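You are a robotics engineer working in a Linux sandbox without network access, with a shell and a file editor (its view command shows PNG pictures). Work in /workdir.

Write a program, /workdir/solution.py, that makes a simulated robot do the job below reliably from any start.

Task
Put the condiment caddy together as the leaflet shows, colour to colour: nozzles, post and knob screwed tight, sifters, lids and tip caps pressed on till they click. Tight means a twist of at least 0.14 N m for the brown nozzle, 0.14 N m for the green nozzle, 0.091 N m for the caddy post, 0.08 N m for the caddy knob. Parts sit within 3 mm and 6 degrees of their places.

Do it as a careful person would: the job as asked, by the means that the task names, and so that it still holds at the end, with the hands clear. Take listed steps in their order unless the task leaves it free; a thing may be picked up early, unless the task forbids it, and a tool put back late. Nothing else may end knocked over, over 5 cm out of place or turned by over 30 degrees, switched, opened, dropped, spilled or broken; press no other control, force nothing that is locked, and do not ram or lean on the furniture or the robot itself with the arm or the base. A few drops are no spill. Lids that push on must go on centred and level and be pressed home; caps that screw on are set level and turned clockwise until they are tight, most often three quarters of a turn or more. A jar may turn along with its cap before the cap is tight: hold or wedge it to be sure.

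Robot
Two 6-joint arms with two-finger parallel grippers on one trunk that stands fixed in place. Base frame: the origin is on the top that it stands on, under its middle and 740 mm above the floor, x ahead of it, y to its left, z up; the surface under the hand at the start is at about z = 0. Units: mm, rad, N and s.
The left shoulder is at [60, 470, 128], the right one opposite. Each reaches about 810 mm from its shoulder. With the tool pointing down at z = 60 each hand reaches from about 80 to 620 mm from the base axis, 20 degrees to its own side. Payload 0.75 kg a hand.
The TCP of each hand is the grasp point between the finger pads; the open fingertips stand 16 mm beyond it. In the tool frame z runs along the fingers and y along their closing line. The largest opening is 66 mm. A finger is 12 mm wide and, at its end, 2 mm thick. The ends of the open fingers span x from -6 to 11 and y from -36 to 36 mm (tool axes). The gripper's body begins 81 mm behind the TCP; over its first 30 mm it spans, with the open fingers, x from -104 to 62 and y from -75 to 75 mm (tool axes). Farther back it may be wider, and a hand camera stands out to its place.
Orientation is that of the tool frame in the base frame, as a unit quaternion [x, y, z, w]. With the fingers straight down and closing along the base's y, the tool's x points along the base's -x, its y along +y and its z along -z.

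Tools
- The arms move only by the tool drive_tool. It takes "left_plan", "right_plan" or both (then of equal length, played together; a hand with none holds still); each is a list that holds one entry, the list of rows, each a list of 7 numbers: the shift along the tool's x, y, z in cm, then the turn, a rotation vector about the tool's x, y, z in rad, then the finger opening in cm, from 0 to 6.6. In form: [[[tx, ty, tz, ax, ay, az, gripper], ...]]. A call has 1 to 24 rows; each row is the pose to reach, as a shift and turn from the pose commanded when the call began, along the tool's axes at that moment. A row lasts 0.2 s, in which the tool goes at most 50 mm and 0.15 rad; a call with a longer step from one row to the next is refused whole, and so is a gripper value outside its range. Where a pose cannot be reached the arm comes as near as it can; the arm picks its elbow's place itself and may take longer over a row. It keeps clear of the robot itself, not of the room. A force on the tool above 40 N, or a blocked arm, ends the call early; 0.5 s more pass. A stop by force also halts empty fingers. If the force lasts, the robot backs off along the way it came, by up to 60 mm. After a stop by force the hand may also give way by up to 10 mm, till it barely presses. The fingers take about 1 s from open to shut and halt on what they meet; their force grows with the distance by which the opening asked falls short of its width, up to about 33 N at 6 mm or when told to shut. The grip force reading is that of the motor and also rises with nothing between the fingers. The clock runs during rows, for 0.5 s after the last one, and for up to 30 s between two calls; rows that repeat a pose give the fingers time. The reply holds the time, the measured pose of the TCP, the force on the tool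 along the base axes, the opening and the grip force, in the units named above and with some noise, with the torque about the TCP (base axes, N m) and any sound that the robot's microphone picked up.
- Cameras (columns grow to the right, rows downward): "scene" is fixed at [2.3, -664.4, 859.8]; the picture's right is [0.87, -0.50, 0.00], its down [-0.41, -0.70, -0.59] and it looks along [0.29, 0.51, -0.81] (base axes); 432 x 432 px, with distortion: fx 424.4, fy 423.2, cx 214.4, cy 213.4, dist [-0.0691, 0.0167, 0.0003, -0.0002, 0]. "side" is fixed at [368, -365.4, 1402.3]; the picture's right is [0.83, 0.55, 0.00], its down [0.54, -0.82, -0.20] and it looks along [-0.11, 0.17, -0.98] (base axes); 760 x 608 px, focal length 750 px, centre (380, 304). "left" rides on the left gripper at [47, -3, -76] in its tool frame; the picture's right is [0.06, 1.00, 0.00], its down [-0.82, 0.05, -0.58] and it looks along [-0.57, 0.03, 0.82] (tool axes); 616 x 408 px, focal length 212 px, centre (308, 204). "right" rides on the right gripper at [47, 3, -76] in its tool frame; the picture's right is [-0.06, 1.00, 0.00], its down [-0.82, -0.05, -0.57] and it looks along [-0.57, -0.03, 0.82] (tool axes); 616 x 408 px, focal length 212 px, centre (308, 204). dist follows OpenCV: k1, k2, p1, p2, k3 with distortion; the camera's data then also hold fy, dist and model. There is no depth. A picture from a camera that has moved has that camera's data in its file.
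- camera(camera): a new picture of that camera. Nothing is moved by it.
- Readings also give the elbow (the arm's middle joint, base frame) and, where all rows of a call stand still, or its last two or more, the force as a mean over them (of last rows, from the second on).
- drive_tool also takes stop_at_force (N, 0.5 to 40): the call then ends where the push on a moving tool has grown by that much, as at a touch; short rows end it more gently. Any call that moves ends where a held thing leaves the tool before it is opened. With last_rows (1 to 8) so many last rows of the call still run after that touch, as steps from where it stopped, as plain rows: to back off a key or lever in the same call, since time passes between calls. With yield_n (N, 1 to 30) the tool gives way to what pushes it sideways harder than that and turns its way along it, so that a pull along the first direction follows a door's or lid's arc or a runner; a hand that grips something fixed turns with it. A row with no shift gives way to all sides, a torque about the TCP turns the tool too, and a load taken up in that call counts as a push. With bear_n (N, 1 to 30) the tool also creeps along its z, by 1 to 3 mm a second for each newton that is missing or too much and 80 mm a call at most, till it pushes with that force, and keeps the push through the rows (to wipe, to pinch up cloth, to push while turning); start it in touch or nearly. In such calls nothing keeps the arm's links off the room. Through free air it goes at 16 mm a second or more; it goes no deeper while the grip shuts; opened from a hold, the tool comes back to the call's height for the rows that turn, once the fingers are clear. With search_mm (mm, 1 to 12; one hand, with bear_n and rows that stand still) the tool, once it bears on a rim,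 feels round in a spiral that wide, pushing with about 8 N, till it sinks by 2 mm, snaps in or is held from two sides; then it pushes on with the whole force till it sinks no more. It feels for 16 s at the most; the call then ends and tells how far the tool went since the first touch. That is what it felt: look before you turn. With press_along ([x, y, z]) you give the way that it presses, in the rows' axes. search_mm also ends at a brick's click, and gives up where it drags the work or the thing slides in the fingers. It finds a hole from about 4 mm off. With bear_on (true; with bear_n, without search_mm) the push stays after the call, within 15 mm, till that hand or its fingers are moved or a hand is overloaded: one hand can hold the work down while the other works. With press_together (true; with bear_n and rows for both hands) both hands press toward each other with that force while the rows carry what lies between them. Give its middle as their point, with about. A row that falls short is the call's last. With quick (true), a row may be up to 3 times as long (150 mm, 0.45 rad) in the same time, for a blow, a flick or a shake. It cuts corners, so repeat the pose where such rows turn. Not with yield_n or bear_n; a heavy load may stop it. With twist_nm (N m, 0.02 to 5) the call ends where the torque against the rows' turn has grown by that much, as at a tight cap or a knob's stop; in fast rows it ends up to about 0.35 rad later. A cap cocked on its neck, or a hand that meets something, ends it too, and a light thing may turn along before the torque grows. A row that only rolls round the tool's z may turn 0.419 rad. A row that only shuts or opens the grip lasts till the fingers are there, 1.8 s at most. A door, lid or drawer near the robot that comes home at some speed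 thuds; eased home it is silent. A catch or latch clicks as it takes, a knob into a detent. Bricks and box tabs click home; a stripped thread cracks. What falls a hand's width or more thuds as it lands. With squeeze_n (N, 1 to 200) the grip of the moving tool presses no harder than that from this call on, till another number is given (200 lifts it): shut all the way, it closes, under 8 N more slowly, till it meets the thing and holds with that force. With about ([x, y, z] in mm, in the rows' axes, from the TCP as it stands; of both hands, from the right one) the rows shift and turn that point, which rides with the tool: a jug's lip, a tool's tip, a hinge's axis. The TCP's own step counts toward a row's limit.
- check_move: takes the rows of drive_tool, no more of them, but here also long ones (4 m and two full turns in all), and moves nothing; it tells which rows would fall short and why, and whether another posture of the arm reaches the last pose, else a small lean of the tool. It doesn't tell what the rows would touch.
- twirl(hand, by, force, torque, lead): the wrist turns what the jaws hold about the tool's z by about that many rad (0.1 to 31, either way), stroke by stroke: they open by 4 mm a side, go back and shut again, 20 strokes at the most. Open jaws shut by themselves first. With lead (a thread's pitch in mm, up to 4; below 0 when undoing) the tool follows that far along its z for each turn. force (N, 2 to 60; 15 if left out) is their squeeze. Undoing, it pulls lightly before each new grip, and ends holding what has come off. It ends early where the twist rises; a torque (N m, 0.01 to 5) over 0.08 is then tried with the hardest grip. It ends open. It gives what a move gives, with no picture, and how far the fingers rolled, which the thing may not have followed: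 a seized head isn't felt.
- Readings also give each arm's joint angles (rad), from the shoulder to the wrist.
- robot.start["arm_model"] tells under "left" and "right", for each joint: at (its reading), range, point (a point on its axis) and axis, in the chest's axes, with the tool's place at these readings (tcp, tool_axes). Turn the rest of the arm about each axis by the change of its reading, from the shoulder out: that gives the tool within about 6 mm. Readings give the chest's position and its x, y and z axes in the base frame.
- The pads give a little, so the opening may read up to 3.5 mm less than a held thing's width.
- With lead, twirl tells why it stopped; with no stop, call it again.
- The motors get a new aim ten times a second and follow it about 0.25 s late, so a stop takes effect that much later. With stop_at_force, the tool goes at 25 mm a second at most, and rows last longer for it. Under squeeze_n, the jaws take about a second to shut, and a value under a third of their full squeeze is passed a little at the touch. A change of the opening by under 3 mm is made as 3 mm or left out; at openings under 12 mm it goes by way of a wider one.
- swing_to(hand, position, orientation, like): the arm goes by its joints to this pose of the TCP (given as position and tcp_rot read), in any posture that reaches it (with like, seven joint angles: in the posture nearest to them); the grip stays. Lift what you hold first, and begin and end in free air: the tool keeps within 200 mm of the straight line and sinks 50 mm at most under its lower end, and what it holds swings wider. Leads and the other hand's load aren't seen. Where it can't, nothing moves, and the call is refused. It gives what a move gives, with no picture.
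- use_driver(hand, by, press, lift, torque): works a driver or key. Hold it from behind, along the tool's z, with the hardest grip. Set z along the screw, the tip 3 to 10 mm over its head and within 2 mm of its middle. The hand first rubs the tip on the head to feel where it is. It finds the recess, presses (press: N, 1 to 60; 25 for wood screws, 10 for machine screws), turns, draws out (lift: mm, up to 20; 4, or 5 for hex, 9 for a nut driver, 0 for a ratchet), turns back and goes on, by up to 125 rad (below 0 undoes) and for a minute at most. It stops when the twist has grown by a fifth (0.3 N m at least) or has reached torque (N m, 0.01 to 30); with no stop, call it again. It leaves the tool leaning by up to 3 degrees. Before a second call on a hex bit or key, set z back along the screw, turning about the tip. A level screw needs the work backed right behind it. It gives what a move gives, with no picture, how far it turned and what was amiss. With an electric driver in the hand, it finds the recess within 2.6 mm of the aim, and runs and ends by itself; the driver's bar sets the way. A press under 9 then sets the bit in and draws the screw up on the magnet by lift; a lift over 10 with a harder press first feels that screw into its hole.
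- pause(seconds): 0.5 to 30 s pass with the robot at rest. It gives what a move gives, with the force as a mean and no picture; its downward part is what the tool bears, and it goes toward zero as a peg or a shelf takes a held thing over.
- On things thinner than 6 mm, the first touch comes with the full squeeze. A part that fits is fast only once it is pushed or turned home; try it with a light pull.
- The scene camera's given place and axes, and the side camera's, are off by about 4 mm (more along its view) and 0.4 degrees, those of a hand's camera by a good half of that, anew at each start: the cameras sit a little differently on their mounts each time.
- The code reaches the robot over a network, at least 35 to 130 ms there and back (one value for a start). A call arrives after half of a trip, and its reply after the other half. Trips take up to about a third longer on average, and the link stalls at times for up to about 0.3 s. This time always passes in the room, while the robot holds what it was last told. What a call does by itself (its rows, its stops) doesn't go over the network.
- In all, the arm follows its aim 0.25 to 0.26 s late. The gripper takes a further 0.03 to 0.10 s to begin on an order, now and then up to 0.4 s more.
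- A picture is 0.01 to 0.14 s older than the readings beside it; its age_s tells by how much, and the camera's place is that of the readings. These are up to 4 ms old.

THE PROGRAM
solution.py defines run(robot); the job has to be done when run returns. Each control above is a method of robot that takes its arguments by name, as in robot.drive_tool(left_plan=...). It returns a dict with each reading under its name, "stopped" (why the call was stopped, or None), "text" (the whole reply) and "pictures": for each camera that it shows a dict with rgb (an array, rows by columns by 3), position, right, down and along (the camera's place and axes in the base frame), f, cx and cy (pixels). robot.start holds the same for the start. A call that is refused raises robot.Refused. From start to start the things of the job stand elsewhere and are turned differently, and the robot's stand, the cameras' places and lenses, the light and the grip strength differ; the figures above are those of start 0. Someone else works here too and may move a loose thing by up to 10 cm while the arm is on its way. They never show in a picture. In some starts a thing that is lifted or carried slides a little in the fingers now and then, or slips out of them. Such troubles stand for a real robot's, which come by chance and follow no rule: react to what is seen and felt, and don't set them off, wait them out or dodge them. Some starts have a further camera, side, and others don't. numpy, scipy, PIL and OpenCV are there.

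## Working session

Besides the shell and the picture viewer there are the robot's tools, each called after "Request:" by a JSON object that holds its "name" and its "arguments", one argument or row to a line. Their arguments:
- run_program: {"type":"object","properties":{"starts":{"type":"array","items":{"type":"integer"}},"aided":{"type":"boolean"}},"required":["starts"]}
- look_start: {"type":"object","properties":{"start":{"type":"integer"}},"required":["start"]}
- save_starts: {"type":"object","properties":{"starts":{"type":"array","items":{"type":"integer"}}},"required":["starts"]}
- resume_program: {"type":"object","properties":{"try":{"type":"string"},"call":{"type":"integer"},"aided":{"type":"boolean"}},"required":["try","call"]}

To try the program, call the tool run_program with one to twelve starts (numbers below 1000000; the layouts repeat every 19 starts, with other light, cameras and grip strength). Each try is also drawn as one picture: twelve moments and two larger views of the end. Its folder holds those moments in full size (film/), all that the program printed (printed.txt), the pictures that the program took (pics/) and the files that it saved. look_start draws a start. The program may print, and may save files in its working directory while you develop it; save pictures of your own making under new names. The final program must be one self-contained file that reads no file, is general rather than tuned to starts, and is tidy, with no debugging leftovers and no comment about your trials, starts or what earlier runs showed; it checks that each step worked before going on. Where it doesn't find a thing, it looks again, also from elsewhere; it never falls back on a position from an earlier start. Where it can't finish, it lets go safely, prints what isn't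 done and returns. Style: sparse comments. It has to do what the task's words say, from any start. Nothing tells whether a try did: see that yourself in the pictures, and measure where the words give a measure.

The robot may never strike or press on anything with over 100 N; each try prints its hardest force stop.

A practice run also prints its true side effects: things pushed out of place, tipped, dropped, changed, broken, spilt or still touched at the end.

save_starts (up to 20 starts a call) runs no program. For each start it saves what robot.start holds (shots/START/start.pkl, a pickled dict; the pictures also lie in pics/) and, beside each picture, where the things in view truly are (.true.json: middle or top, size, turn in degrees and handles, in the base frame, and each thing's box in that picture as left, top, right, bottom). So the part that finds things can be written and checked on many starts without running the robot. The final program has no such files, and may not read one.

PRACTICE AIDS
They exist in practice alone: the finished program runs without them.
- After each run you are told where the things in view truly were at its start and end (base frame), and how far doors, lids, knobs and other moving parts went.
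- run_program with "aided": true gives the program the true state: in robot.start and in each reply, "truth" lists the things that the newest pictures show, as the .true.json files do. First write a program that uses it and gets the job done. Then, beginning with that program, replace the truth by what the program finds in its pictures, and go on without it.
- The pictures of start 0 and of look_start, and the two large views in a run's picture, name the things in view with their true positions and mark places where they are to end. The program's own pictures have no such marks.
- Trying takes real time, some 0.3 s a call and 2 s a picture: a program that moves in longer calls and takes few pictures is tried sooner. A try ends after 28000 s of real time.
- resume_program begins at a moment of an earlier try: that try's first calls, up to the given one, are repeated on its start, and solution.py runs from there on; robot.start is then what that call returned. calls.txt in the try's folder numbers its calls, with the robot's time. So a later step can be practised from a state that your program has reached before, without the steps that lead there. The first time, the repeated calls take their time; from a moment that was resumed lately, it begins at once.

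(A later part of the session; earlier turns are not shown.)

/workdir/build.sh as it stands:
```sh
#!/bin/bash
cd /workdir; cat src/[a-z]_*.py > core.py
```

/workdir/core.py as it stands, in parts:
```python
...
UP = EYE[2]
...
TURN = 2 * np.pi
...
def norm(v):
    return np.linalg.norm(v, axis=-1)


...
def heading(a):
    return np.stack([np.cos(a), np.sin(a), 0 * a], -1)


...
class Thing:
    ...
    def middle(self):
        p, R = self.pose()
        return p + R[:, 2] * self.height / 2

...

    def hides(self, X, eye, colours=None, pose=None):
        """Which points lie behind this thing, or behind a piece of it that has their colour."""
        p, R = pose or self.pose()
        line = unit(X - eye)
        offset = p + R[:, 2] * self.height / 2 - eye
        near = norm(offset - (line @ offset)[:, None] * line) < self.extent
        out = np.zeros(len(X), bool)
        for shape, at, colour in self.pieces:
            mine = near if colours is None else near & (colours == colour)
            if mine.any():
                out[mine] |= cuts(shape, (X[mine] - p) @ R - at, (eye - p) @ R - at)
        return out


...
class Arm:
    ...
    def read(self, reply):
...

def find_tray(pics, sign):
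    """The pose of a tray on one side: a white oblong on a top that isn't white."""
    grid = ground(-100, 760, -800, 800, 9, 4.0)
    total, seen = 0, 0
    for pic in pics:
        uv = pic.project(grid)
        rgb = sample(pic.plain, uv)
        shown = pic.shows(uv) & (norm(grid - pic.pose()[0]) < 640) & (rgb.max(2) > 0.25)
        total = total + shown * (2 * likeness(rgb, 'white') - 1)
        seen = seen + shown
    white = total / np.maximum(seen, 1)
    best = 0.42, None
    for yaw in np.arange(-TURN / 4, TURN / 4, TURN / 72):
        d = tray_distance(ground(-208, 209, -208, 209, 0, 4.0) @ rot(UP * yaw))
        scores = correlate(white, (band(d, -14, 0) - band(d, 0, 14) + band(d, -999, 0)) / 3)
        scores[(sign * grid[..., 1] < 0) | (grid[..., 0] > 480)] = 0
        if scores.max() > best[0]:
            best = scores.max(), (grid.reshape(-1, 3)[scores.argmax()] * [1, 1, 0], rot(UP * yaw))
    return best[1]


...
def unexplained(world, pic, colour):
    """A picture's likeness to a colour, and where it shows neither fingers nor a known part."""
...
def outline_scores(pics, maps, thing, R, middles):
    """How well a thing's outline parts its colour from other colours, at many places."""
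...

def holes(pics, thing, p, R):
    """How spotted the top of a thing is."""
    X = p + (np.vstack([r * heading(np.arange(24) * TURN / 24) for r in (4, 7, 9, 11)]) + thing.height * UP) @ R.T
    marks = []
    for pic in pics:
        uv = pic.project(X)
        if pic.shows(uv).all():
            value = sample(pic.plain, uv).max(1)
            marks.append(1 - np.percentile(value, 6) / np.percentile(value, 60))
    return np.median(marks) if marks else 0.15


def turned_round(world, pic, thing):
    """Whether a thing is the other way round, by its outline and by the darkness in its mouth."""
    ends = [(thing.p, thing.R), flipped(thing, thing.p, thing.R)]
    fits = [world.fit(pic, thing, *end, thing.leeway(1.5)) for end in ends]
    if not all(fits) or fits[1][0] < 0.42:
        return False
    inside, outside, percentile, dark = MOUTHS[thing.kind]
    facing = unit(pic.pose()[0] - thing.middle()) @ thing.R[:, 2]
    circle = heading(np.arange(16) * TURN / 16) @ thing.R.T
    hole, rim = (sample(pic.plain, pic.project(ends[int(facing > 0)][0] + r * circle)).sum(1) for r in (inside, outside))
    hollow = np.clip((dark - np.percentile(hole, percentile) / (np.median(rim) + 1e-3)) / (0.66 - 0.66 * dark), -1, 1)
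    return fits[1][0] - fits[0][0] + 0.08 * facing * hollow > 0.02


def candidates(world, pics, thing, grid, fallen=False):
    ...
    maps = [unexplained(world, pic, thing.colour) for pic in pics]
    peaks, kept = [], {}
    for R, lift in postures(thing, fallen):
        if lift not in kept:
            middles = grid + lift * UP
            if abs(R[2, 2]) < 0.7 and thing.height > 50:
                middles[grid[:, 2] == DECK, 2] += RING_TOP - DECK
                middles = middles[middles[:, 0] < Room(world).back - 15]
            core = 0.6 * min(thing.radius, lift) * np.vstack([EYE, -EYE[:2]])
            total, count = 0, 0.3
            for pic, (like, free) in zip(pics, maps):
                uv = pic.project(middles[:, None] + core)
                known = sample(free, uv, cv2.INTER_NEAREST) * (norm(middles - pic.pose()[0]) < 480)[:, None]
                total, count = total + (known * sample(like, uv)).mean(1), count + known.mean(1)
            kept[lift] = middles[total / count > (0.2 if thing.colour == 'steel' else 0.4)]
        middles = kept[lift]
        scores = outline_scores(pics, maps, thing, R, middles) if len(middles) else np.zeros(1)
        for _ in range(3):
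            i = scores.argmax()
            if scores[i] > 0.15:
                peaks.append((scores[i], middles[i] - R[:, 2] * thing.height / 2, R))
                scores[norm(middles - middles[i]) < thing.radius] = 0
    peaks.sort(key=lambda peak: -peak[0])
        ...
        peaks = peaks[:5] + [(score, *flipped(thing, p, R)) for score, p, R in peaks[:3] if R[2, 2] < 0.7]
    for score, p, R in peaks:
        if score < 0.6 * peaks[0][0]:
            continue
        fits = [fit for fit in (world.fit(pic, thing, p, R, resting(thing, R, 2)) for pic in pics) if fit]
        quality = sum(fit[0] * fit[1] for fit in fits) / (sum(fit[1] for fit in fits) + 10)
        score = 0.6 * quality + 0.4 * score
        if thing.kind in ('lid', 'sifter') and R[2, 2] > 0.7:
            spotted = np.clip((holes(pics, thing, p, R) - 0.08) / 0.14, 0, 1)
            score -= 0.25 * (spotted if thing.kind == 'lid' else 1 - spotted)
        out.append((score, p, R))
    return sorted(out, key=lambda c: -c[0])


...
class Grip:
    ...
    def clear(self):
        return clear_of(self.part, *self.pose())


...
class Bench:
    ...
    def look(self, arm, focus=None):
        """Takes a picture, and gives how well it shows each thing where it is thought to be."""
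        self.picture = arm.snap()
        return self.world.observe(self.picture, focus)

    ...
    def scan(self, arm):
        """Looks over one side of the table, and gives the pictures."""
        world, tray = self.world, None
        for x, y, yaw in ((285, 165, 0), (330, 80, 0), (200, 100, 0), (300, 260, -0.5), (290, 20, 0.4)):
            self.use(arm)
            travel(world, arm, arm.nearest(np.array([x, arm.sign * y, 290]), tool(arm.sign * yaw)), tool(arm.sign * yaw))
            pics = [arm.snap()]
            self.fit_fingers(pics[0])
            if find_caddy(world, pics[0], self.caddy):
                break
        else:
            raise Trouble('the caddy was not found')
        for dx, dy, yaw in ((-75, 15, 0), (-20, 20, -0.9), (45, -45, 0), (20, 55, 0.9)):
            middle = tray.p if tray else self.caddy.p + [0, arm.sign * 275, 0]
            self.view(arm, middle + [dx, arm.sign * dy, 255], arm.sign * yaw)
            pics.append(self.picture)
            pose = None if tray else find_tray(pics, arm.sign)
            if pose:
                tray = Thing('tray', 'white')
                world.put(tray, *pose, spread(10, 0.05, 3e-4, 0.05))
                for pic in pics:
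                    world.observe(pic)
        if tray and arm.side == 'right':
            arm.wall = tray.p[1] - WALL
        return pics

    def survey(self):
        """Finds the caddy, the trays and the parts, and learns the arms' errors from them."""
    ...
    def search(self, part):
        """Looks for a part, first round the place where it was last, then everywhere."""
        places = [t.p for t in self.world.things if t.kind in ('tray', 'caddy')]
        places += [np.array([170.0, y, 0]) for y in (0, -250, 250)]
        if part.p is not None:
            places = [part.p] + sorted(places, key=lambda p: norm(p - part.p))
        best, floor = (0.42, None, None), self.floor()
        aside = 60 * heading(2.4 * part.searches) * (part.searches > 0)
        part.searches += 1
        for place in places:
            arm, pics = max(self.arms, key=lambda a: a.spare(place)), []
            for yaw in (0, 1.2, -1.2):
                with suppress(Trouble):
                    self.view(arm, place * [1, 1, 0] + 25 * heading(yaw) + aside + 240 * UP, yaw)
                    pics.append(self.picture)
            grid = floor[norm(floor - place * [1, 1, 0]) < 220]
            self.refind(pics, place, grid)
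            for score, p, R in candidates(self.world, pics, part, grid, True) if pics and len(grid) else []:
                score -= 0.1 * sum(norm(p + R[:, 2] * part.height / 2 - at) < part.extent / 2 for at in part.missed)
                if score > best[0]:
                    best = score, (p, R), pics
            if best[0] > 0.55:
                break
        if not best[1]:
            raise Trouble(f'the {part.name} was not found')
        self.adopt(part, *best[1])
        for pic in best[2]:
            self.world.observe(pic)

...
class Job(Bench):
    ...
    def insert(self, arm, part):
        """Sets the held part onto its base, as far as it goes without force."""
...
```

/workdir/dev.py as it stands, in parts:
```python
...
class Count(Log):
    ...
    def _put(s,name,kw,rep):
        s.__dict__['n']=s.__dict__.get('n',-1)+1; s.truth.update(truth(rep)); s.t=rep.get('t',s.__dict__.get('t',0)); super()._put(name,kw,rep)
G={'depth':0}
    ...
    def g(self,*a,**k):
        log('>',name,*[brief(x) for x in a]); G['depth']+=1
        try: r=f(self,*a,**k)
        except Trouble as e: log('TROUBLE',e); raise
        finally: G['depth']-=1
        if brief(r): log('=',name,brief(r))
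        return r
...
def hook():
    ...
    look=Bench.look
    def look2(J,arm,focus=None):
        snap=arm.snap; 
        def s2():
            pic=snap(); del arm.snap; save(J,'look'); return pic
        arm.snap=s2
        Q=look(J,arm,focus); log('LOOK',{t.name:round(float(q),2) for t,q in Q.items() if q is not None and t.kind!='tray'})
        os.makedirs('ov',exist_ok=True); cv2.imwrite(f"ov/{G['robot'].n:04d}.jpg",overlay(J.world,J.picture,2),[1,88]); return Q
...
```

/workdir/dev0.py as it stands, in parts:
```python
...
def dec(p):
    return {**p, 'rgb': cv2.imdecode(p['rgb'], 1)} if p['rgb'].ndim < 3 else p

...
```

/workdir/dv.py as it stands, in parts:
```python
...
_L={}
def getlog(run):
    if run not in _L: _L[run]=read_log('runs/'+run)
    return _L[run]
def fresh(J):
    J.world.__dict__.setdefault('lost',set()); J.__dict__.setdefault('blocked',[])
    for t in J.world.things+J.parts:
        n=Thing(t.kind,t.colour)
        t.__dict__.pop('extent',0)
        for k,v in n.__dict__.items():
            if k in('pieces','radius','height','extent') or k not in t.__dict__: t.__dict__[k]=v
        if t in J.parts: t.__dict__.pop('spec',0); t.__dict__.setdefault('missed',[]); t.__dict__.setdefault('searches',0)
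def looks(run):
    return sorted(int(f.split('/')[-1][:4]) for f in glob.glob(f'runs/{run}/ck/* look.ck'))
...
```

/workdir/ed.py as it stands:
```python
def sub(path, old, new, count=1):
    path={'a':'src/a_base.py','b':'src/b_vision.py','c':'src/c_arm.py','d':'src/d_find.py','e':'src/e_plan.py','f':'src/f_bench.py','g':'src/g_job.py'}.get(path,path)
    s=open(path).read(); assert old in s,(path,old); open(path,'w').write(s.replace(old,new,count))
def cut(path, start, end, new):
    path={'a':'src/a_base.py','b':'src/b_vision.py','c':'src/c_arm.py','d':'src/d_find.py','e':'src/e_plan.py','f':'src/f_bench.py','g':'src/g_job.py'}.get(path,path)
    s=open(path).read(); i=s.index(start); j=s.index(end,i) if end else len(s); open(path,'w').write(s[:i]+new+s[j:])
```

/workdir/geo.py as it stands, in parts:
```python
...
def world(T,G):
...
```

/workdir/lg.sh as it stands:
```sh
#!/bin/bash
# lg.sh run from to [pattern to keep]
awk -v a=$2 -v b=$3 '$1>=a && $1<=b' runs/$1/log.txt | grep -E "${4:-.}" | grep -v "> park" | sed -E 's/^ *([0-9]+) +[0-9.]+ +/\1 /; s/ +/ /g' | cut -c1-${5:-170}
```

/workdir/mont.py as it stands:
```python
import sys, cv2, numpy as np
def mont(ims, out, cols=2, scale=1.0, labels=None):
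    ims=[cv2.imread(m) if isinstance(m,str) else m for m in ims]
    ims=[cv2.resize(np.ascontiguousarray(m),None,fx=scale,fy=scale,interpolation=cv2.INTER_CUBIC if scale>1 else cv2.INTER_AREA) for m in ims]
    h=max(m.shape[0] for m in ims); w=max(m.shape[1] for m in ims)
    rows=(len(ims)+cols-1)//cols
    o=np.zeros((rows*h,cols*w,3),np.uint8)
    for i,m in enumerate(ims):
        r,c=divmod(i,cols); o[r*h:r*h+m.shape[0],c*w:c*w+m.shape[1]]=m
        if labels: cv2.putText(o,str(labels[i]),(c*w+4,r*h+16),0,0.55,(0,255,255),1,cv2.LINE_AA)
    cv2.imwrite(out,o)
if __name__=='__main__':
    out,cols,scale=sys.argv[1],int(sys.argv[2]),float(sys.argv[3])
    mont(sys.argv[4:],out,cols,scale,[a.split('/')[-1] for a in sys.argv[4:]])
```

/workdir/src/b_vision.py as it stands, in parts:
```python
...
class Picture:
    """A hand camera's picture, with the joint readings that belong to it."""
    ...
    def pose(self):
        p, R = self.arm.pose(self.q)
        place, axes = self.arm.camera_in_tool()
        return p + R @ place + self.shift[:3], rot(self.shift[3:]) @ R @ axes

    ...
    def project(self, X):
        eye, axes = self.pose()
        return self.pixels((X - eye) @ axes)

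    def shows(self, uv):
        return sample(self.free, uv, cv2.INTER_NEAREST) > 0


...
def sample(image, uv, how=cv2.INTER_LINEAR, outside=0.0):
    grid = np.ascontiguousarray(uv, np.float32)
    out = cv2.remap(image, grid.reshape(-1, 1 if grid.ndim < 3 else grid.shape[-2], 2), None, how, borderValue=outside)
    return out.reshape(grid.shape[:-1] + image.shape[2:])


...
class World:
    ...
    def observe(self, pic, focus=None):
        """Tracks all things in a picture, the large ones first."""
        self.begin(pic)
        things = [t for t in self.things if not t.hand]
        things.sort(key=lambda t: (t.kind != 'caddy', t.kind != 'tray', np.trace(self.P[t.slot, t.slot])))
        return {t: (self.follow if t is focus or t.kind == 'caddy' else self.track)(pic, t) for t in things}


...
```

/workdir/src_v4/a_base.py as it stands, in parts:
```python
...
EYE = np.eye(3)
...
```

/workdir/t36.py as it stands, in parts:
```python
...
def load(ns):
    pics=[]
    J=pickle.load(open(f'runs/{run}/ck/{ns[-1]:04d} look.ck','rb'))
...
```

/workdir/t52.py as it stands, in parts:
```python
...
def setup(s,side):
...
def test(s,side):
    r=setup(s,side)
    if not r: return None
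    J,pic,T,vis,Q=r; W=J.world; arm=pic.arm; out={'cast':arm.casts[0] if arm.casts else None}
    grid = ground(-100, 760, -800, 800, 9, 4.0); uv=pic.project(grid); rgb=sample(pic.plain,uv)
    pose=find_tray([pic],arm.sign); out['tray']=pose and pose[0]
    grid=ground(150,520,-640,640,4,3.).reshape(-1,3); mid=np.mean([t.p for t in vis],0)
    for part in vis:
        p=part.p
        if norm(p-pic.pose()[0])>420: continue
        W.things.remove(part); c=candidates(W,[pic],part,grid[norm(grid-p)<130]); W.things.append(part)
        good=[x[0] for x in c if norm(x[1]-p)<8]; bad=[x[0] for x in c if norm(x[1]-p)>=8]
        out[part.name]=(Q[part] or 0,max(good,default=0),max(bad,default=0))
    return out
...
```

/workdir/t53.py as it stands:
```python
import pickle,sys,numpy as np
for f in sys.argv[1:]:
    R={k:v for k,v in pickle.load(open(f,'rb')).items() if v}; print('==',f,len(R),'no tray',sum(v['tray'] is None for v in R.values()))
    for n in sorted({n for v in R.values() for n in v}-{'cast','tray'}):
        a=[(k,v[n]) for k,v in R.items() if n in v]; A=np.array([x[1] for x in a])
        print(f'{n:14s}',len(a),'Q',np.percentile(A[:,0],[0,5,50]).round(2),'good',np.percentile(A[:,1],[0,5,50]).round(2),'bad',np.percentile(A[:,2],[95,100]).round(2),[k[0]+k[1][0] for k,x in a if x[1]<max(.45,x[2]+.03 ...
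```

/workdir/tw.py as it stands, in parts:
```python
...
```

```bash
cd /workdir; cat > t54.py <<'E'
import sys; names=sys.argv[1:]; sys.argv[1:]=['core']
from t52 import *
ims=[]
for a in names:
    s,side,name=a.split(':'); J,pic,T,vis,Q=setup(s,{'l':'left','r':'right'}[side]); t=[p for p in J.parts if p.name==name.replace('_',' ')][0]
    uv=pic.project(t.middle()); im=cv2.getRectSubPix(np.clip(pic.plain[...,::-1]*220,0,255).astype(np.uint8),(70,70),tuple(map(float,uv)))
    im=cv2.resize(im,None,fx=3.4,fy=3.4,interpolation=cv2.INTER_CUBIC); cv2.putText(im,a,(2,14),0,.45,(0,0,0)); ims.append(im)
    print(a,round(Q[t],2),round(holes([pic],t,t.p,t.R),2),round(norm(pic.pose()[0]-t.p)),cv2.cvtColor(pic.plain[None,None,int(uv[1]),int(uv[0])],cv2.COLOR_RGB2HSV).round(2))
while len(ims)%5: ims.append(0*ims[0])
cv2.imwrite('v/a.png',np.vstack([np.hstack(ims[i:i+5]) for i in range(0,len(ims),5)]))
E
OMP_NUM_THREADS=1 python3 t54.py 113:l:yellow_sifter 1046:l:yellow_sifter 1070:l:yellow_sifter 1072:l:yellow_sifter 1074:l:yellow_sifter 1078:l:yellow_sifter 1006:r:yellow_sifter 1065:l:grey_sifter 1028:r:grey_lid 1006:r:blue_sifter 1070:l:red_shaker 113:l:green_cruet 7:r:red_sifter 1034:r:red_sifter 1031:r:grey_shaker
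```

```text
113:l:yellow_sifter 0.82 0.06 316 [[[53.52  0.77  0.86]]]
1046:l:yellow_sifter 0.79 0.09 412 [[[48.62  0.76  0.97]]]
1070:l:yellow_sifter 0.83 0.1 402 [[[49.    0.8   0.96]]]
1072:l:yellow_sifter 0.84 0.11 362 [[[48.55  0.82  0.86]]]
1074:l:yellow_sifter 0.81 0.11 404 [[[48.8   0.79  0.95]]]
1078:l:yellow_sifter 0.76 0.11 409 [[[49.46  0.81  0.94]]]
1006:r:yellow_sifter 0.82 0.1 349 [[[46.98  0.69  0.9 ]]]
1065:l:grey_sifter 0.8 0.14 399 [[[2.2095e+02 6.0000e-02 5.7000e-01]]]
1028:r:grey_lid 0.76 0.03 303 [[[2.279e+02 5.000e-02 6.400e-01]]]
1006:r:blue_sifter 0.68 0.08 416 [[[221.03   0.56   0.68]]]
1070:l:red_shaker 0.64 0.71 401 [[[359.95   0.4    0.69]]]
113:l:green_cruet 0.52 0.15 346 [[[120.05   0.42   0.53]]]
7:r:red_sifter 0.76 0.13 389 [[[6.16 0.68 0.62]]]
1034:r:red_sifter 0.8 0.12 418 [[[4.3  0.67 0.69]]]
1031:r:grey_shaker 0.63 0.86 366 [[[15.47  0.07  0.41]]]
```

View /workdir/v/a.png

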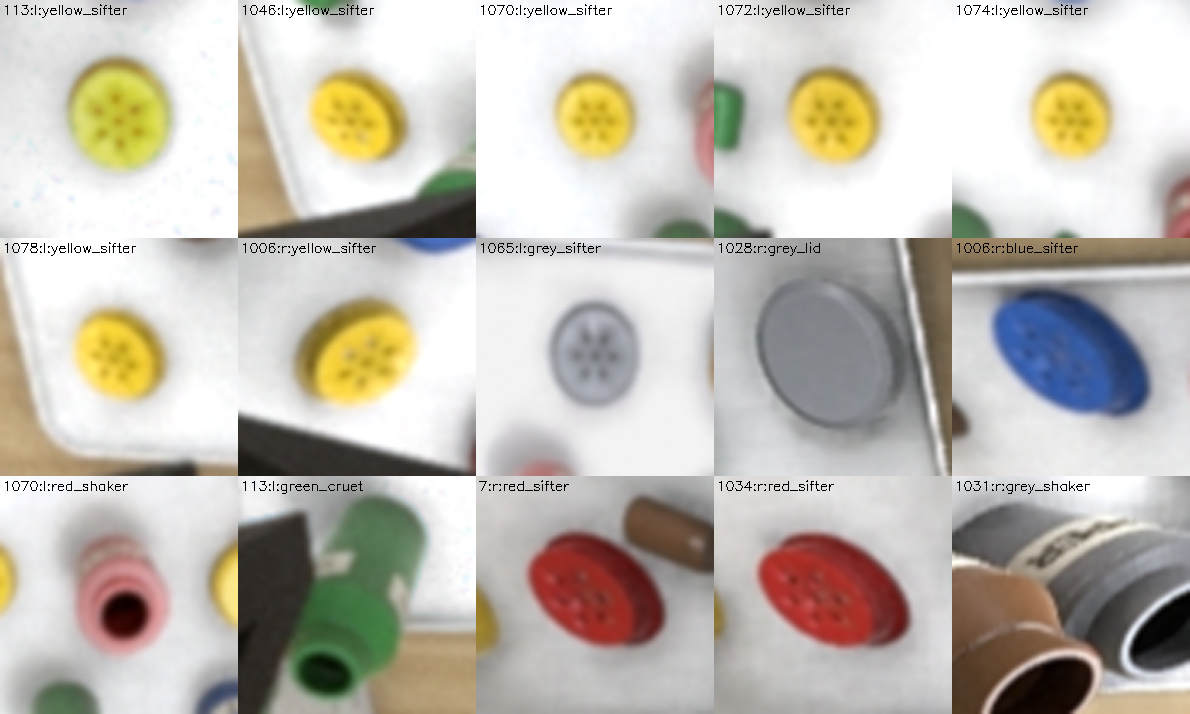

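```bash
cd /workdir; cat > t55.py <<'E'
import sys; sys.argv[1:]=['core']
from t52 import *
import dv
D=[]
def add(tag,pic,t):
    r=np.arange(0,14.1,1.0); X=t.p+(r[:,None,None]*heading(np.arange(36)*TURN/36)+t.height*UP)@t.R.T
    uv=pic.project(X)
    if pic.shows(uv).all() and norm(pic.pose()[0]-t.p)<480: D.append((tag,t.kind,t.colour,norm(pic.pose()[0]-t.p),sample(pic.plain,uv)))
for s in sorted((d[6:] for d in glob.glob('shots/*')),key=int):
    for side in('left','right'):
        r=setup(s,side)
        if r:
            for t in r[3]:
                if t.kind in('lid','sifter'): add(s+side[0],r[1],t)
import os
for run in [d[5:] for d in glob.glob('runs/031*')+glob.glob('runs/034*')+glob.glob('runs/032*')+glob.glob('runs/033*')]:
    f=glob.glob(f'runs/{run}/ck/* survey.ck')[0]; n=int(os.path.basename(f)[:4])
    J=pickle.load(open(f,'rb')); dv.fresh(J); L=dv.getlog(run)
    for a in J.arms: a.casts=[]
    for k in [k for k in dv.looks(run) if k<=n]:
        K=pickle.load(open(f'runs/{run}/ck/{k:04d} look.ck','rb')); side=L[k][1]['camera']; arm=J.arms[side=='right']; a=K.arms[side=='right']
        arm.q,arm.width=a.q,a.width
        pic=Picture(arm,dv.dec(L[k][2]['pictures'][side])); pic.q=a.q; J.world.observe(pic)
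        for t in J.world.things:
            if t.kind in('lid','sifter'): add(run,pic,t)
    dv._L.clear()
pickle.dump(D,open('holes.pkl','wb'))
E
OMP_NUM_THREADS=1 python3 t55.py; cat > t56.py <<'E'
import pickle,numpy as np
D=pickle.load(open('holes.pkl','rb'))
def old(a): v=a[[4,7,9,11]].max(2); return 1-np.percentile(v,6)/np.percentile(v,60)
def lum(a): v=a[[4,7,9,11]].sum(2); return 1-np.percentile(v,6)/np.percentile(v,60)
def hf(a,rs=(5,7,9),ch=np.sum):
    v=ch(a[list(rs)],axis=2); v=v/np.median(v); F=abs(np.fft.rfft(v,axis=1))/18; return np.sqrt((F[:,4:9]**2).sum(1)).max()
def hf2(a): return hf(a,(7,8,9),np.max)
def hf3(a): return hf(a,(7,8,9))
def six(a):
    v=a[[7,8,9]]/np.median(a.max(2)); F=abs(np.fft.rfft(v.mean(0),axis=0))/18; return np.sqrt((F[6]**2).sum())
for f in (old,lum,hf,hf2,hf3,six):
    print(f.__name__)
    for k,ps in(('lid',[50,90,97,99,100]),('sifter',[0,1,3,10,50])):
        print('  ',k,[(c,np.percentile([f(d[4]) for d in D if d[1]==k and d[2]==c],ps).round(3).tolist()) for c in('yellow','grey','blue','red')])
E
python3 t56.py
```

```text
old
   lid [('yellow', [0.017, 0.033, 0.037, 0.043, 0.047]), ('grey', [0.027, 0.039, 0.043, 0.046, 0.056]), ('blue', [0.024, 0.039, 0.047, 0.057, 0.061]), ('red', [0.021, 0.031, 0.036, 0.041, 0.042])]
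   sifter [('yellow', [0.067, 0.078, 0.088, 0.12, 0.229]), ('grey', [0.123, 0.151, 0.173, 0.216, 0.331]), ('blue', [0.081, 0.105, 0.114, 0.149, 0.209]), ('red', [0.06, 0.07, 0.083, 0.097, 0.177])]
lum
   lid [('yellow', [0.028, 0.049, 0.051, 0.055, 0.06]), ('grey', [0.026, 0.038, 0.042, 0.045, 0.054]), ('blue', [0.03, 0.049, 0.064, 0.08, 0.084]), ('red', [0.03, 0.052, 0.065, 0.07, 0.071])]
   sifter [('yellow', [0.107, 0.115, 0.122, 0.151, 0.269]), ('grey', [0.126, 0.141, 0.169, 0.216, 0.325]), ('blue', [0.085, 0.087, 0.105, 0.143, 0.239]), ('red', [0.084, 0.087, 0.094, 0.109, 0.253])]
hf
   lid [('yellow', [0.006, 0.01, 0.012, 0.014, 0.014]), ('grey', [0.006, 0.01, 0.012, 0.013, 0.013]), ('blue', [0.008, 0.014, 0.018, 0.023, 0.026]), ('red', [0.008, 0.018, 0.021, 0.023, 0.025])]
   sifter [('yellow', [0.059, 0.062, 0.079, 0.104, 0.192]), ('grey', [0.094, 0.111, 0.132, 0.146, 0.221]), ('blue', [0.065, 0.075, 0.08, 0.106, 0.181]), ('red', [0.045, 0.056, 0.059, 0.072, 0.176])]
hf2
   lid [('yellow', [0.004, 0.008, 0.01, 0.01, 0.011]), ('grey', [0.006, 0.011, 0.013, 0.015, 0.015]), ('blue', [0.006, 0.01, 0.012, 0.017, 0.018]), ('red', [0.005, 0.01, 0.011, 0.011, 0.012])]
   sifter [('yellow', [0.046, 0.047, 0.058, 0.081, 0.189]), ('grey', [0.097, 0.122, 0.142, 0.173, 0.293]), ('blue', [0.05, 0.064, 0.072, 0.094, 0.162]), ('red', [0.036, 0.04, 0.044, 0.054, 0.119])]
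hf3
   lid [('yellow', [0.006, 0.01, 0.013, 0.014, 0.014]), ('grey', [0.006, 0.01, 0.012, 0.013, 0.013]), ('blue', [0.008, 0.015, 0.017, 0.023, 0.026]), ('red', [0.008, 0.018, 0.022, 0.023, 0.025])]
   sifter [('yellow', [0.059, 0.062, 0.08, 0.111, 0.236]), ('grey', [0.1, 0.117, 0.139, 0.168, 0.288]), ('blue', [0.066, 0.075, 0.081, 0.11, 0.199]), ('red', [0.046, 0.057, 0.06, 0.073, 0.193])]
six
   lid [('yellow', [0.002, 0.004, 0.005, 0.008, 0.011]), ('grey', [0.003, 0.007, 0.008, 0.011, 0.015]), ('blue', [0.003, 0.006, 0.008, 0.009, 0.011]), ('red', [0.003, 0.006, 0.008, 0.009, 0.01])]
   sifter [('yellow', [0.033, 0.06, 0.074, 0.115, 0.234]), ('grey', [0.141, 0.163, 0.199, 0.229, 0.377]), ('blue', [0.046, 0.049, 0.055, 0.075, 0.164]), ('red', [0.022, 0.028, 0.032, 0.041, 0.131])]
```

```bash
cd /workdir; python3 - <<'E'
from ed import *
cut('d',"def holes(pics","def turned_round",'''def holes(pics, thing, p, R):
    """How much the top of a thing looks like a ring of holes, from 0 to 1."""
    circles = np.array([r * heading(np.arange(36) * TURN / 36) for r in (5, 7, 9)])
    X = p + (circles + thing.height * UP) @ R.T
    ripples = []
    for pic in pics:
        uv = pic.project(X)
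        if pic.shows(uv).all() and norm(p - pic.pose()[0]) < 450:
            value = sample(pic.plain, uv).max(2) + 0.01
            ripples.append(norm(abs(np.fft.rfft(value / value.mean())[:, 4:9])).max() / 18)
    return np.clip((np.median(ripples) - 0.02) / 0.025, 0, 1) if ripples else 0.5


''')
sub('d',"""            spotted = np.clip((holes(pics, thing, p, R) - 0.08) / 0.14, 0, 1)
            score -= 0.25 * (spotted if thing.kind == 'lid' else 1 - spotted)
""","""            score -= 0.25 * abs(holes(pics, thing, p, R) - (thing.kind == 'sifter'))
""")
sub('d',"(0.2 if thing.colour == 'steel' else 0.4)","(0.2 if thing.colour == 'steel' else 0.33)")
sub('d','''def find_tray(pics, sign):
    """The pose of a tray on one side: a white oblong on a top that isn't white."""''','''def find_tray(pics, near, least):
    """The pose of a tray near a place: a white oblong on a top that isn't white."""''')
sub('d',"best = 0.42, None\n    for yaw in np.arange(-TURN / 4","best = least, None\n    for yaw in np.arange(-TURN / 4")
sub('d',"scores[(sign * grid[..., 1] < 0) | (grid[..., 0] > 480)] = 0","scores[(norm(grid - near) > 230) | (grid[..., 0] > 480)] = 0")
sub('f',"pose = None if tray else find_tray(pics, arm.sign)","pose = None if tray else find_tray(pics, middle, 0.42 if len(pics) < 5 else 0.15)")
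sub('f',"""        places = [t.p for t in self.world.things if t.kind in ('tray', 'caddy')]
        places += [np.array([170.0, y, 0]) for y in (0, -250, 250)]
""","""        places = [self.caddy.p + [0, y, 0] for y in (0, -275, 275)] + [np.array([170.0, y, 0]) for y in (0, -250, 250)]
""")
sub('t52.py',"pose=find_tray([pic],arm.sign)","pose=None")
E
./build.sh; export OMP_NUM_THREADS=1; python3 t52.py core n.pkl &
cat > t57.py <<'E'
# replays a run's survey with the present code (same robot replies)
from dv import *
import os
class Replay:
    class Refused(Exception): pass
    def __init__(s,run):
        s.L=getlog(run); s.start=s.rep(0); s.n=0
    def rep(s,n):
        r=dict(s.L[n][2]); r['pictures']={k:dec(v) for k,v in (r.get('pictures') or {}).items()}; return r
    def next(s,name):
        s.n+=1; assert s.L[s.n][0]==name,(s.n,s.L[s.n][0],name); return s.rep(s.n)
    def camera(s,camera):
        while s.L[s.n+1][0]!='camera': s.n+=1; s.last=s.rep(s.n); [a.read(s.last) for a in s.arms if a.side==camera]
        return s.next('camera')
for run in sys.argv[1:]:
    R=Replay(run); J=Job(R); R.arms=J.arms; core.travel=lambda *a,**k:None
    c0=core.candidates; S={}
    def cand(w,pics,t,g,*a):
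        c=c0(w,pics,t,g,*a); S[t.name]=[round(float(x[0]),2) for x in c[:1]]+[round(float(x[0]),2) for x in c if norm(x[1]-c[0][1])>30][:1]; return c
    core.candidates=cand; t0=time.time()
    try: J.survey()
    except Exception as e: print('ERR',repr(e))
    core.candidates=c0
    print(run,round(time.time()-t0),'trays',[t.p.round()[:2].tolist() for t in J.world.things if t.kind=='tray'],'missing',[t.name for t in J.parts if t not in J.world.things],'low',{k:v for k,v in S.items() if not v or v[0]<.56 or len(v)>1 and v[1]>v[0]-.15})
    import dv; dv._L.clear()
E
python3 t57.py 034_start113 034_start102 034_start101 034_start109 031_start24 031_start49 031_start54 031_start74; wait; python3 t53.py n.pkl
```

```text
ERR KeyError('right')
034_start113 1 trays [[358.0, 137.0]] missing ['yellow shaker', 'red shaker', 'grey shaker', 'blue shaker', 'yellow sifter', 'red sifter', 'grey sifter', 'blue sifter', 'yellow lid', 'red lid', 'grey lid', 'blue lid', 'green cruet', 'brown cruet', 'green nozzle', 'brown nozzle', 'green tip cap', 'brown tip cap', 'post', 'knob'] low {}
034_start102 14 trays [[301.0, 336.0], [304.0, -214.0]] missing [] low {'grey shaker': [0.66, 0.52]}
034_start101 14 trays [[351.0, 283.0], [348.0, -267.0]] missing [] low {'grey shaker': [0.62, 0.48], 'post': [0.55]}
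034_start109 13 trays [[297.0, 337.0], [297.0, -214.0]] missing [] low {}
031_start24 15 trays [[351.0, 282.0], [351.0, -268.0]] missing [] low {'brown cruet': [0.52], 'grey shaker': [0.59, 0.5]}
031_start49 14 trays [[349.0, 337.0], [348.0, -210.0]] missing [] low {}
031_start54 16 trays [[298.0, 337.0], [297.0, -213.0]] missing [] low {'grey shaker': [0.58, 0.49], 'post': [0.55]}
031_start74 12 trays [[357.0, 281.0], [354.0, -269.0]] missing [] low {}
== n.pkl 177 no tray 177
blue lid       102 Q [0.78 0.83 0.89] good [0.64 0.65 0.68] bad [0. 0.] []
blue shaker    52 Q [0.63 0.65 0.75] good [0.51 0.53 0.59] bad [0.27 0.3 ] []
blue sifter    50 Q [0.68 0.73 0.84] good [0.57 0.59 0.64] bad [0. 0.] []
brown cruet    4 Q [0.43 0.45 0.61] good [0.36 0.38 0.48] bad [0. 0.] ['1056r']
brown nozzle   105 Q [0.71 0.75 0.83] good [0.52 0.58 0.64] bad [0. 0.] []
brown tip cap  8 Q [0.87 0.88 0.93] good [0.58 0.59 0.61] bad [0.56 0.57] ['1044r']
green cruet    38 Q [0.52 0.61 0.69] good [0.43 0.48 0.56] bad [0. 0.] ['113l']
grey lid       49 Q [0.66 0.73 0.85] good [0.35 0.48 0.57] bad [0.22 0.31] ['1028r']
grey shaker    11 Q [0.56 0.58 0.65] good [0.39 0.4  0.44] bad [0.32 0.32] ['1024r', '1031r', '1032r', '1050r', '1051r', '1062r', '1070r']
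grey sifter    83 Q [0.76 0.8  0.86] good [0.5  0.55 0.63] bad [0.   0.07] []
red lid        53 Q [0.76 0.79 0.88] good [0.62 0.63 0.68] bad [0. 0.] []
red shaker     81 Q [0.57 0.65 0.76] good [0.   0.52 0.6 ] bad [0.  0.3] ['1070l']
red sifter     26 Q [0.7  0.73 0.79] good [0.53 0.54 0.59] bad [0. 0.] []
yellow shaker  15 Q [0.57 0.58 0.61] good [0.45 0.46 0.5 ] bad [0.31 0.31] ['1062r']
yellow sifter  105 Q [0.75 0.81 0.88] good [0.58 0.61 0.66] bad [0. 0.] []
```

```bash
cd /workdir; python3 - <<'E'
from ed import *
sub('t57.py',"while s.L[s.n+1][0]!='camera':","while s.L[s.n+1][0]!='camera' or s.L[s.n+1][1]['camera']!=camera:")
sub('t57.py',"[round(float(x[0]),2) for x in c if norm(x[1]-c[0][1])>30][:1]; return c","[round(float(x[0]),2) for x in c if norm(x[1]-c[0][1])>30][:1]+[x[1].round()[:2].tolist() for x in c if norm(x[1]-c[0][1])>30][:1]; return c")
sub('t57.py',"len(v)>1 and v[1]>v[0]-.15","len(v)>2 and v[1]>v[0]-.15")
E
export OMP_NUM_THREADS=1; python3 t57.py 034_start113 031_start24 &
cat > t58.py <<'E'
import sys; a=sys.argv[1]; sys.argv[1:]=['core']
from t52 import *
s,side,name=a.split(':'); J,pic,T,vis,Q=setup(s,{'l':'left','r':'right'}[side]); t=[p for p in J.parts if p.name==name.replace('_',' ')][0]
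J.world.things.remove(t); m=unexplained(J.world,pic,t.colour); uv=pic.project(t.middle())
print(outline_scores([pic],[m],t,EYE,t.middle()[None]))
ims=[cv2.resize(cv2.getRectSubPix(np.clip(x*220,0,255).astype(np.uint8),(70,70),tuple(map(float,uv))),None,fx=4,fy=4) for x in (pic.plain[...,::-1],np.dstack([m[0]*m[1]]*3))]
cv2.imwrite('v/a.png',np.hstack(ims))
print(cv2.cvtColor(pic.plain[int(uv[1])-12:int(uv[1])+25:3,int(uv[0])-10][None],cv2.COLOR_RGB2HSV).round(2))
E
python3 t58.py 1070:l:red_shaker; wait
```

```text
[0.2652406]
[[[1.0720e+01 1.7000e-01 7.1000e-01]
  [1.2160e+01 2.1000e-01 7.2000e-01]
  [1.5870e+01 2.3000e-01 7.4000e-01]
  [6.6800e+00 2.9000e-01 7.8000e-01]
  [3.5995e+02 3.0000e-01 8.6000e-01]
  [3.5988e+02 3.1000e-01 8.9000e-01]
  [5.0000e-02 3.0000e-01 9.1000e-01]
  [3.5861e+02 2.6000e-01 9.1000e-01]
  [3.5929e+02 1.7000e-01 9.0000e-01]
  [3.9700e+00 4.0000e-02 9.1000e-01]
  [1.5500e+02 1.0000e-02 9.0000e-01]
  [2.0800e+00 1.0000e-02 8.7000e-01]
  [5.1710e+01 0.0000e+00 8.3000e-01]]]
ERR KeyError('right_tcp_rot')
034_start113 1 trays [[358.0, 137.0]] missing ['yellow shaker', 'red shaker', 'grey shaker', 'blue shaker', 'yellow sifter', 'red sifter', 'grey sifter', 'blue sifter', 'yellow lid', 'red lid', 'grey lid', 'blue lid', 'green cruet', 'brown cruet', 'green nozzle', 'brown nozzle', 'green tip cap', 'brown tip cap', 'post', 'knob'] low {}
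031_start24 16 trays [[351.0, 282.0], [351.0, -268.0]] missing [] low {'brown cruet': [0.52], 'grey shaker': [0.59, 0.5, [264.0, 311.0]]}
```

View /workdir/v/a.png

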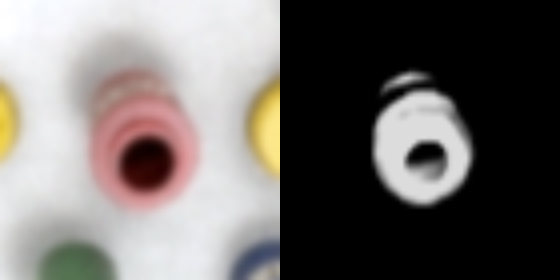

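```bash
cd /workdir; python3 - <<'E'
from ed import *
sub('t57.py',"if a.side==camera]","if a.side==camera and 'right_tcp_rot' in s.last]")
sub('d',"            core = 0.6 * min(thing.radius, lift) * np.vstack([EYE, -EYE[:2]])\n",
"""            cross = 0.6 * min(thing.radius, lift) * np.vstack([EYE, -EYE[:2]])
            core = np.vstack([cross, cross + UP * max(lift - thing.radius, 0)])
""")
E
./build.sh; export OMP_NUM_THREADS=1; python3 t52.py core n.pkl & python3 t57.py 034_start113 031_start24 034_start101; wait; python3 t53.py n.pkl | grep -E "shaker|cruet|nozzle|cap"
```

```text
034_start113 15 trays [[354.0, 133.0], [353.0, -416.0]] missing [] low {'red shaker': [0.54], 'grey shaker': [0.6, 0.54, [279.0, 167.0]]}
031_start24 16 trays [[351.0, 282.0], [351.0, -268.0]] missing [] low {'brown cruet': [0.52], 'grey shaker': [0.59, 0.5, [264.0, 311.0]]}
034_start101 15 trays [[351.0, 283.0], [348.0, -267.0]] missing [] low {'grey shaker': [0.62, 0.48, [258.0, 314.0]], 'post': [0.55]}
blue shaker    52 Q [0.63 0.65 0.75] good [0.51 0.53 0.59] bad [0.27 0.3 ] []
brown cruet    4 Q [0.43 0.45 0.61] good [0.36 0.37 0.48] bad [0. 0.] ['1056r']
brown nozzle   105 Q [0.71 0.75 0.83] good [0.52 0.58 0.64] bad [0. 0.] []
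brown tip cap  8 Q [0.87 0.88 0.93] good [0.58 0.59 0.61] bad [0.56 0.57] ['1044r']
green cruet    38 Q [0.52 0.61 0.69] good [0.43 0.49 0.56] bad [0. 0.] ['113l']
grey shaker    11 Q [0.56 0.58 0.65] good [0.   0.21 0.44] bad [0.32 0.32] ['1024r', '1031r', '1032r', '1050r', '1051r', '1062r', '1070r']
red shaker     81 Q [0.57 0.65 0.76] good [0.   0.52 0.6 ] bad [0.  0.3] ['1070l']
yellow shaker  15 Q [0.57 0.58 0.61] good [0.45 0.45 0.5 ] bad [0.27 0.27] ['1062r']
```

```bash
cd /workdir; python3 tw.py 034_start10; ./lg.sh 034_start102 628 642 "" 200
```

```text
== 034_start101
   96 yellow shaker pecks 3
   146 red shaker pecks 2
   175 grey shaker pecks 2
   205 blue shaker pecks 2
   245 310.0 > search red sifter
   380 blue sifter pecks 5
   424 yellow lid pecks 2
   463 547.8 RECAPTURED red lid 0.8424961217615159 [302.4 -41.1 77.4] -> [304.4 -41.1 77.7]
   493 585.3 RECAPTURED grey lid 0.72933148927127 [252.8 -6.4 77.7] -> [255.1 -6.7 78.1]
   511 608.1 RECAPTURED blue sifter 0.6757220575437275 [261.9 52.7 74.2] -> [263.2 53.2 74.2]
   558 green cruet pecks 2
   593 brown cruet pecks 2
   676 green nozzle F 25.1 0.28 0.29 True
   779 brown nozzle F 27.1 0.22 0.23 0.26 True
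   980 post F 5.3 0.21 0.21 True
   1092 knob F 6.9 0.22 0.35 True
== 034_start102
   67 yellow shaker pecks 2
   92 red shaker pecks 2
   119 grey shaker pecks 2
   150 blue shaker pecks 2
   381 452.6 RECAPTURED red lid 0.8349467758849163 [287.1 -1.5 77.5] -> [289. -2.2 77.7]
   445 blue lid pecks 2
   479 green cruet pecks 2
   537 brown cruet pecks 2
   623 green nozzle F 26.6 0.23 0.31 0.23 True
   635 762.9 TROUBLE the fingers did not close on the brown nozzle
   635 762.9 > recover
   638 767.0 > search brown nozzle
   711 brown nozzle F 32.2 0.22 0.32 0.26 True
   981 post F 11.9 0.25 0.22 True
   1081 knob F 11. 0.2 0.19 True
== 034_start109
   74 yellow shaker pecks 2
   106 red shaker pecks 2
   137 grey shaker pecks 2
   168 blue shaker pecks 2
   299 362.2 RECAPTURED blue shaker 0.6770309719768924 [232.3 101.6 16.2] -> [233.2 100.6 16.2]
   444 520.6 RECAPTURED blue lid 0.8273128079722788 [231.8 99.6 77.6] -> [233. 101.2 77.9]
   473 green cruet pecks 2
   527 brown cruet pecks 2
   610 green nozzle F 28.8 0.26 0.24 0.28 True
   681 brown nozzle F 24.2 0.21 0.24 0.25 True
   751 green tip cap pecks 3
   910 post F 5.8 0.19 0.26 True
   1017 knob F 12.7 0.19 0.18 True
628 LOOK {'caddy': 0.64, 'green tip cap': 0.78, 'brown nozzle': 0.8, 'blue lid': 0.84, 'yellow lid': 0.83, 'yellow shaker': 0.28, 'brown cruet': 0.62, 'green cruet': 0.78, 'green nozzle': 0.85}
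628 > in_place left green nozzle 
628 = in_place True
628 green nozzle seated; calls 537-628 t 748 off [0.1 0. 0.1]
628 === install brown nozzle
628 > good_grip brown nozzle
628 = good_grip Grip(left,brown nozzle,yaw -1.57,lean 0.00,open 47)
628 > grasp Grip(left,brown nozzle,yaw -1.57,lean 0.00,open 47)
629 l 19 [203.7 213.2 97.7] tilt [0.1 0.1] q6 0.42 F [ 2. -2.5 -0.4] T -0.03 w 47.2 
630 LOOK {'caddy': 0.55, 'green tip cap': 0.87, 'blue lid': 0.81, 'grey lid': 0.74, 'red lid': 0.83, 'blue shaker': 0.48, 'brown nozzle': 0.82}
631 l 3 [204.6 214.1 60. ] tilt [-0.1 0.2] q6 0.43 F [-0.7 0.2 0.6] T -0.03 w 47.2 
632 LOOK {'caddy': 0.58, 'blue lid': 0.72, 'green tip cap': 0.86, 'grey shaker': 0.81, 'blue shaker': 0.48, 'brown nozzle': 0.73}
633 l 6 [202.7 215.8 21. ] tilt [ 0.1 -0. ] q6 0.42 F [0.6 0.5 4.7] T 0.03 w 47.2 
634 l 1 [202.9 213.6 22.1] tilt [-0.1 -0.2] q6 0.42 F [-1.1 1.6 1.3] T 0.01 w 47.2 
635 l 2 [204. 213.3 22.3] tilt [ 0.3 -0.1] q6 0.41 F [-0.8 1.5 -0.4] T 0.06 w 36.6 
635 TROUBLE the fingers did not close on the brown nozzle
635 > recover
636 l 2 [204. 213.1 22.4] tilt [ 0.3 -0.1] q6 0.41 F [-0.3 0.5 -0.4] T 0.1 w 36.6 
637 l 2 [204.1 213.5 22.4] tilt [0.3 0. ] q6 0.41 F [-0.2 -0.2 -0.6] T 0.02 w 46.6 
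638 l 7 [204.8 211.7 81.6] tilt [ 0.4 -0.3] q6 0.41 F [ 0.1 0. -0.8] T 0.01 w 46.6 
638 === install brown nozzle
638 > search brown nozzle
639 l 14 [229.1 215.3 238.7] tilt [0. 0.1] q6 -1.07 F [-1.2 2.6 -1.9] T -0.05 w 46.6 
640 LOOK {'caddy': 0.64, 'blue lid': 0.75, 'grey lid': 0.71, 'red lid': 0.82, 'green tip cap': 0.39, 'blue shaker': 0.38, 'knob': 0.65}
641 l 11 [211.7 238.3 241.3] tilt [ 0.1 -0.2] q6 -2.28 F [ 1.8 -1.7 1.8] T -0.11 w 46.6 
642 LOOK {'caddy': 0.66, 'yellow lid': 0.63, 'green tip cap': 0.32, 'knob': 0.77}
```

```bash
cd /workdir; python3 - <<'E'
from ed import *
sub('d',"""            cross = 0.6 * min(thing.radius, lift) * np.vstack([EYE, -EYE[:2]])
            core = np.vstack([cross, cross + UP * max(lift - thing.radius, 0)])
""","            core = 0.6 * min(thing.radius, lift) * np.vstack([EYE, -EYE[:2]])\n")
sub('dev.py',"        super()._put(name,kw,rep)","        super()._put(name,kw,rep)") if 0 else None
sub('dev.py',"    def look2(J,arm,focus=None):\n","    def look2(J,arm,focus=None):\n        if G['robot'].n>G.get('cap',1500): raise RuntimeError('call cap')\n")
E
./build.sh
cat > surv.py <<'E'
import sys; sys.path.insert(0,'/workdir')
import dev, core, numpy as np
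from core import *
def go(robot):
    c0=core.candidates; S={}
    def cand(w,pics,t,g,*a):
        c=c0(w,pics,t,g,*a); S[t.name]=round(float(c[0][0]),2) if c else 0; return c
    core.candidates=cand
    def exp(J):
        T=dev.G['robot'].truth
        E={t.name:norm(t.middle()-T[t.name]['centre']) for t in J.world.things if t.name in T}
        print('err',round(np.median(list(E.values())),1),{k:round(float(v)) for k,v in E.items() if v>7},'low',{k:v for k,v in S.items() if v<.56})
    dev.go(robot,only=exp)
E
cat > solution.py <<'E'
import sys; sys.path.insert(0,'/workdir')
import surv
def run(robot): surv.go(robot)
E
python3 - <<'E'
import cv2,numpy as np,glob,pickle
R=[]
for d in glob.glob('shots/*'):
    S=pickle.load(open(d+'/start.pkl','rb'))
    for side in('left','right'):
        im=S['pictures'][side]['rgb'].astype(np.float32); g=im.mean(2)
        fin=g[330:400,10:120]; noise=(fin-cv2.GaussianBlur(fin,(0,0),2)).std()
        gx=cv2.Sobel(cv2.GaussianBlur(g,(0,0),.5),cv2.CV_32F,1,0)/8; lev=np.percentile(g[:150],90)
        R.append((d[6:]+side[0],round(float(noise/lev*100),2),round(float(np.percentile(abs(gx[170:300,150:470]),99.5)/lev),3),round(float(lev)),round(float(fin.mean()/lev),3)))
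for i,n in((1,'noise'),(2,'sharp'),(3,'level'),(4,'black')):
    R.sort(key=lambda r:r[i]); print(n,[(r[0],r[i]) for r in R[:6]],R[len(R)//2][i],[(r[0],r[i]) for r in R[-6:]])
E
```

```text
noise [('1065l', 0.56), ('2r', 0.66), ('1041r', 0.68), ('1013r', 0.7), ('1038l', 0.7), ('1032r', 0.71)] 1.32 [('1034l', 3.04), ('0r', 3.13), ('1064l', 3.22), ('1069l', 3.23), ('1005r', 4.26), ('1031r', 4.27)]
sharp [('1062r', 0.144), ('1032r', 0.145), ('1013r', 0.152), ('1055r', 0.157), ('17r', 0.16), ('1059r', 0.162)] 0.231 [('6r', 0.312), ('1021l', 0.316), ('1031l', 0.318), ('1076r', 0.318), ('1032l', 0.32), ('1028r', 0.331)]
level [('1007r', 146), ('9r', 148), ('1077r', 149), ('14r', 149), ('1015r', 151), ('1060l', 152)] 189 [('18l', 241), ('1051l', 242), ('15l', 248), ('113l', 249), ('1027r', 250), ('1065l', 253)]
black [('1049l', 0.076), ('1038l', 0.077), ('1001l', 0.081), ('13l', 0.082), ('1068l', 0.083), ('1009l', 0.084)] 0.113 [('1031r', 0.176), ('1002r', 0.179), ('1014r', 0.18), ('4r', 0.196), ('1026r', 0.202), ('1005r', 0.215)]
```

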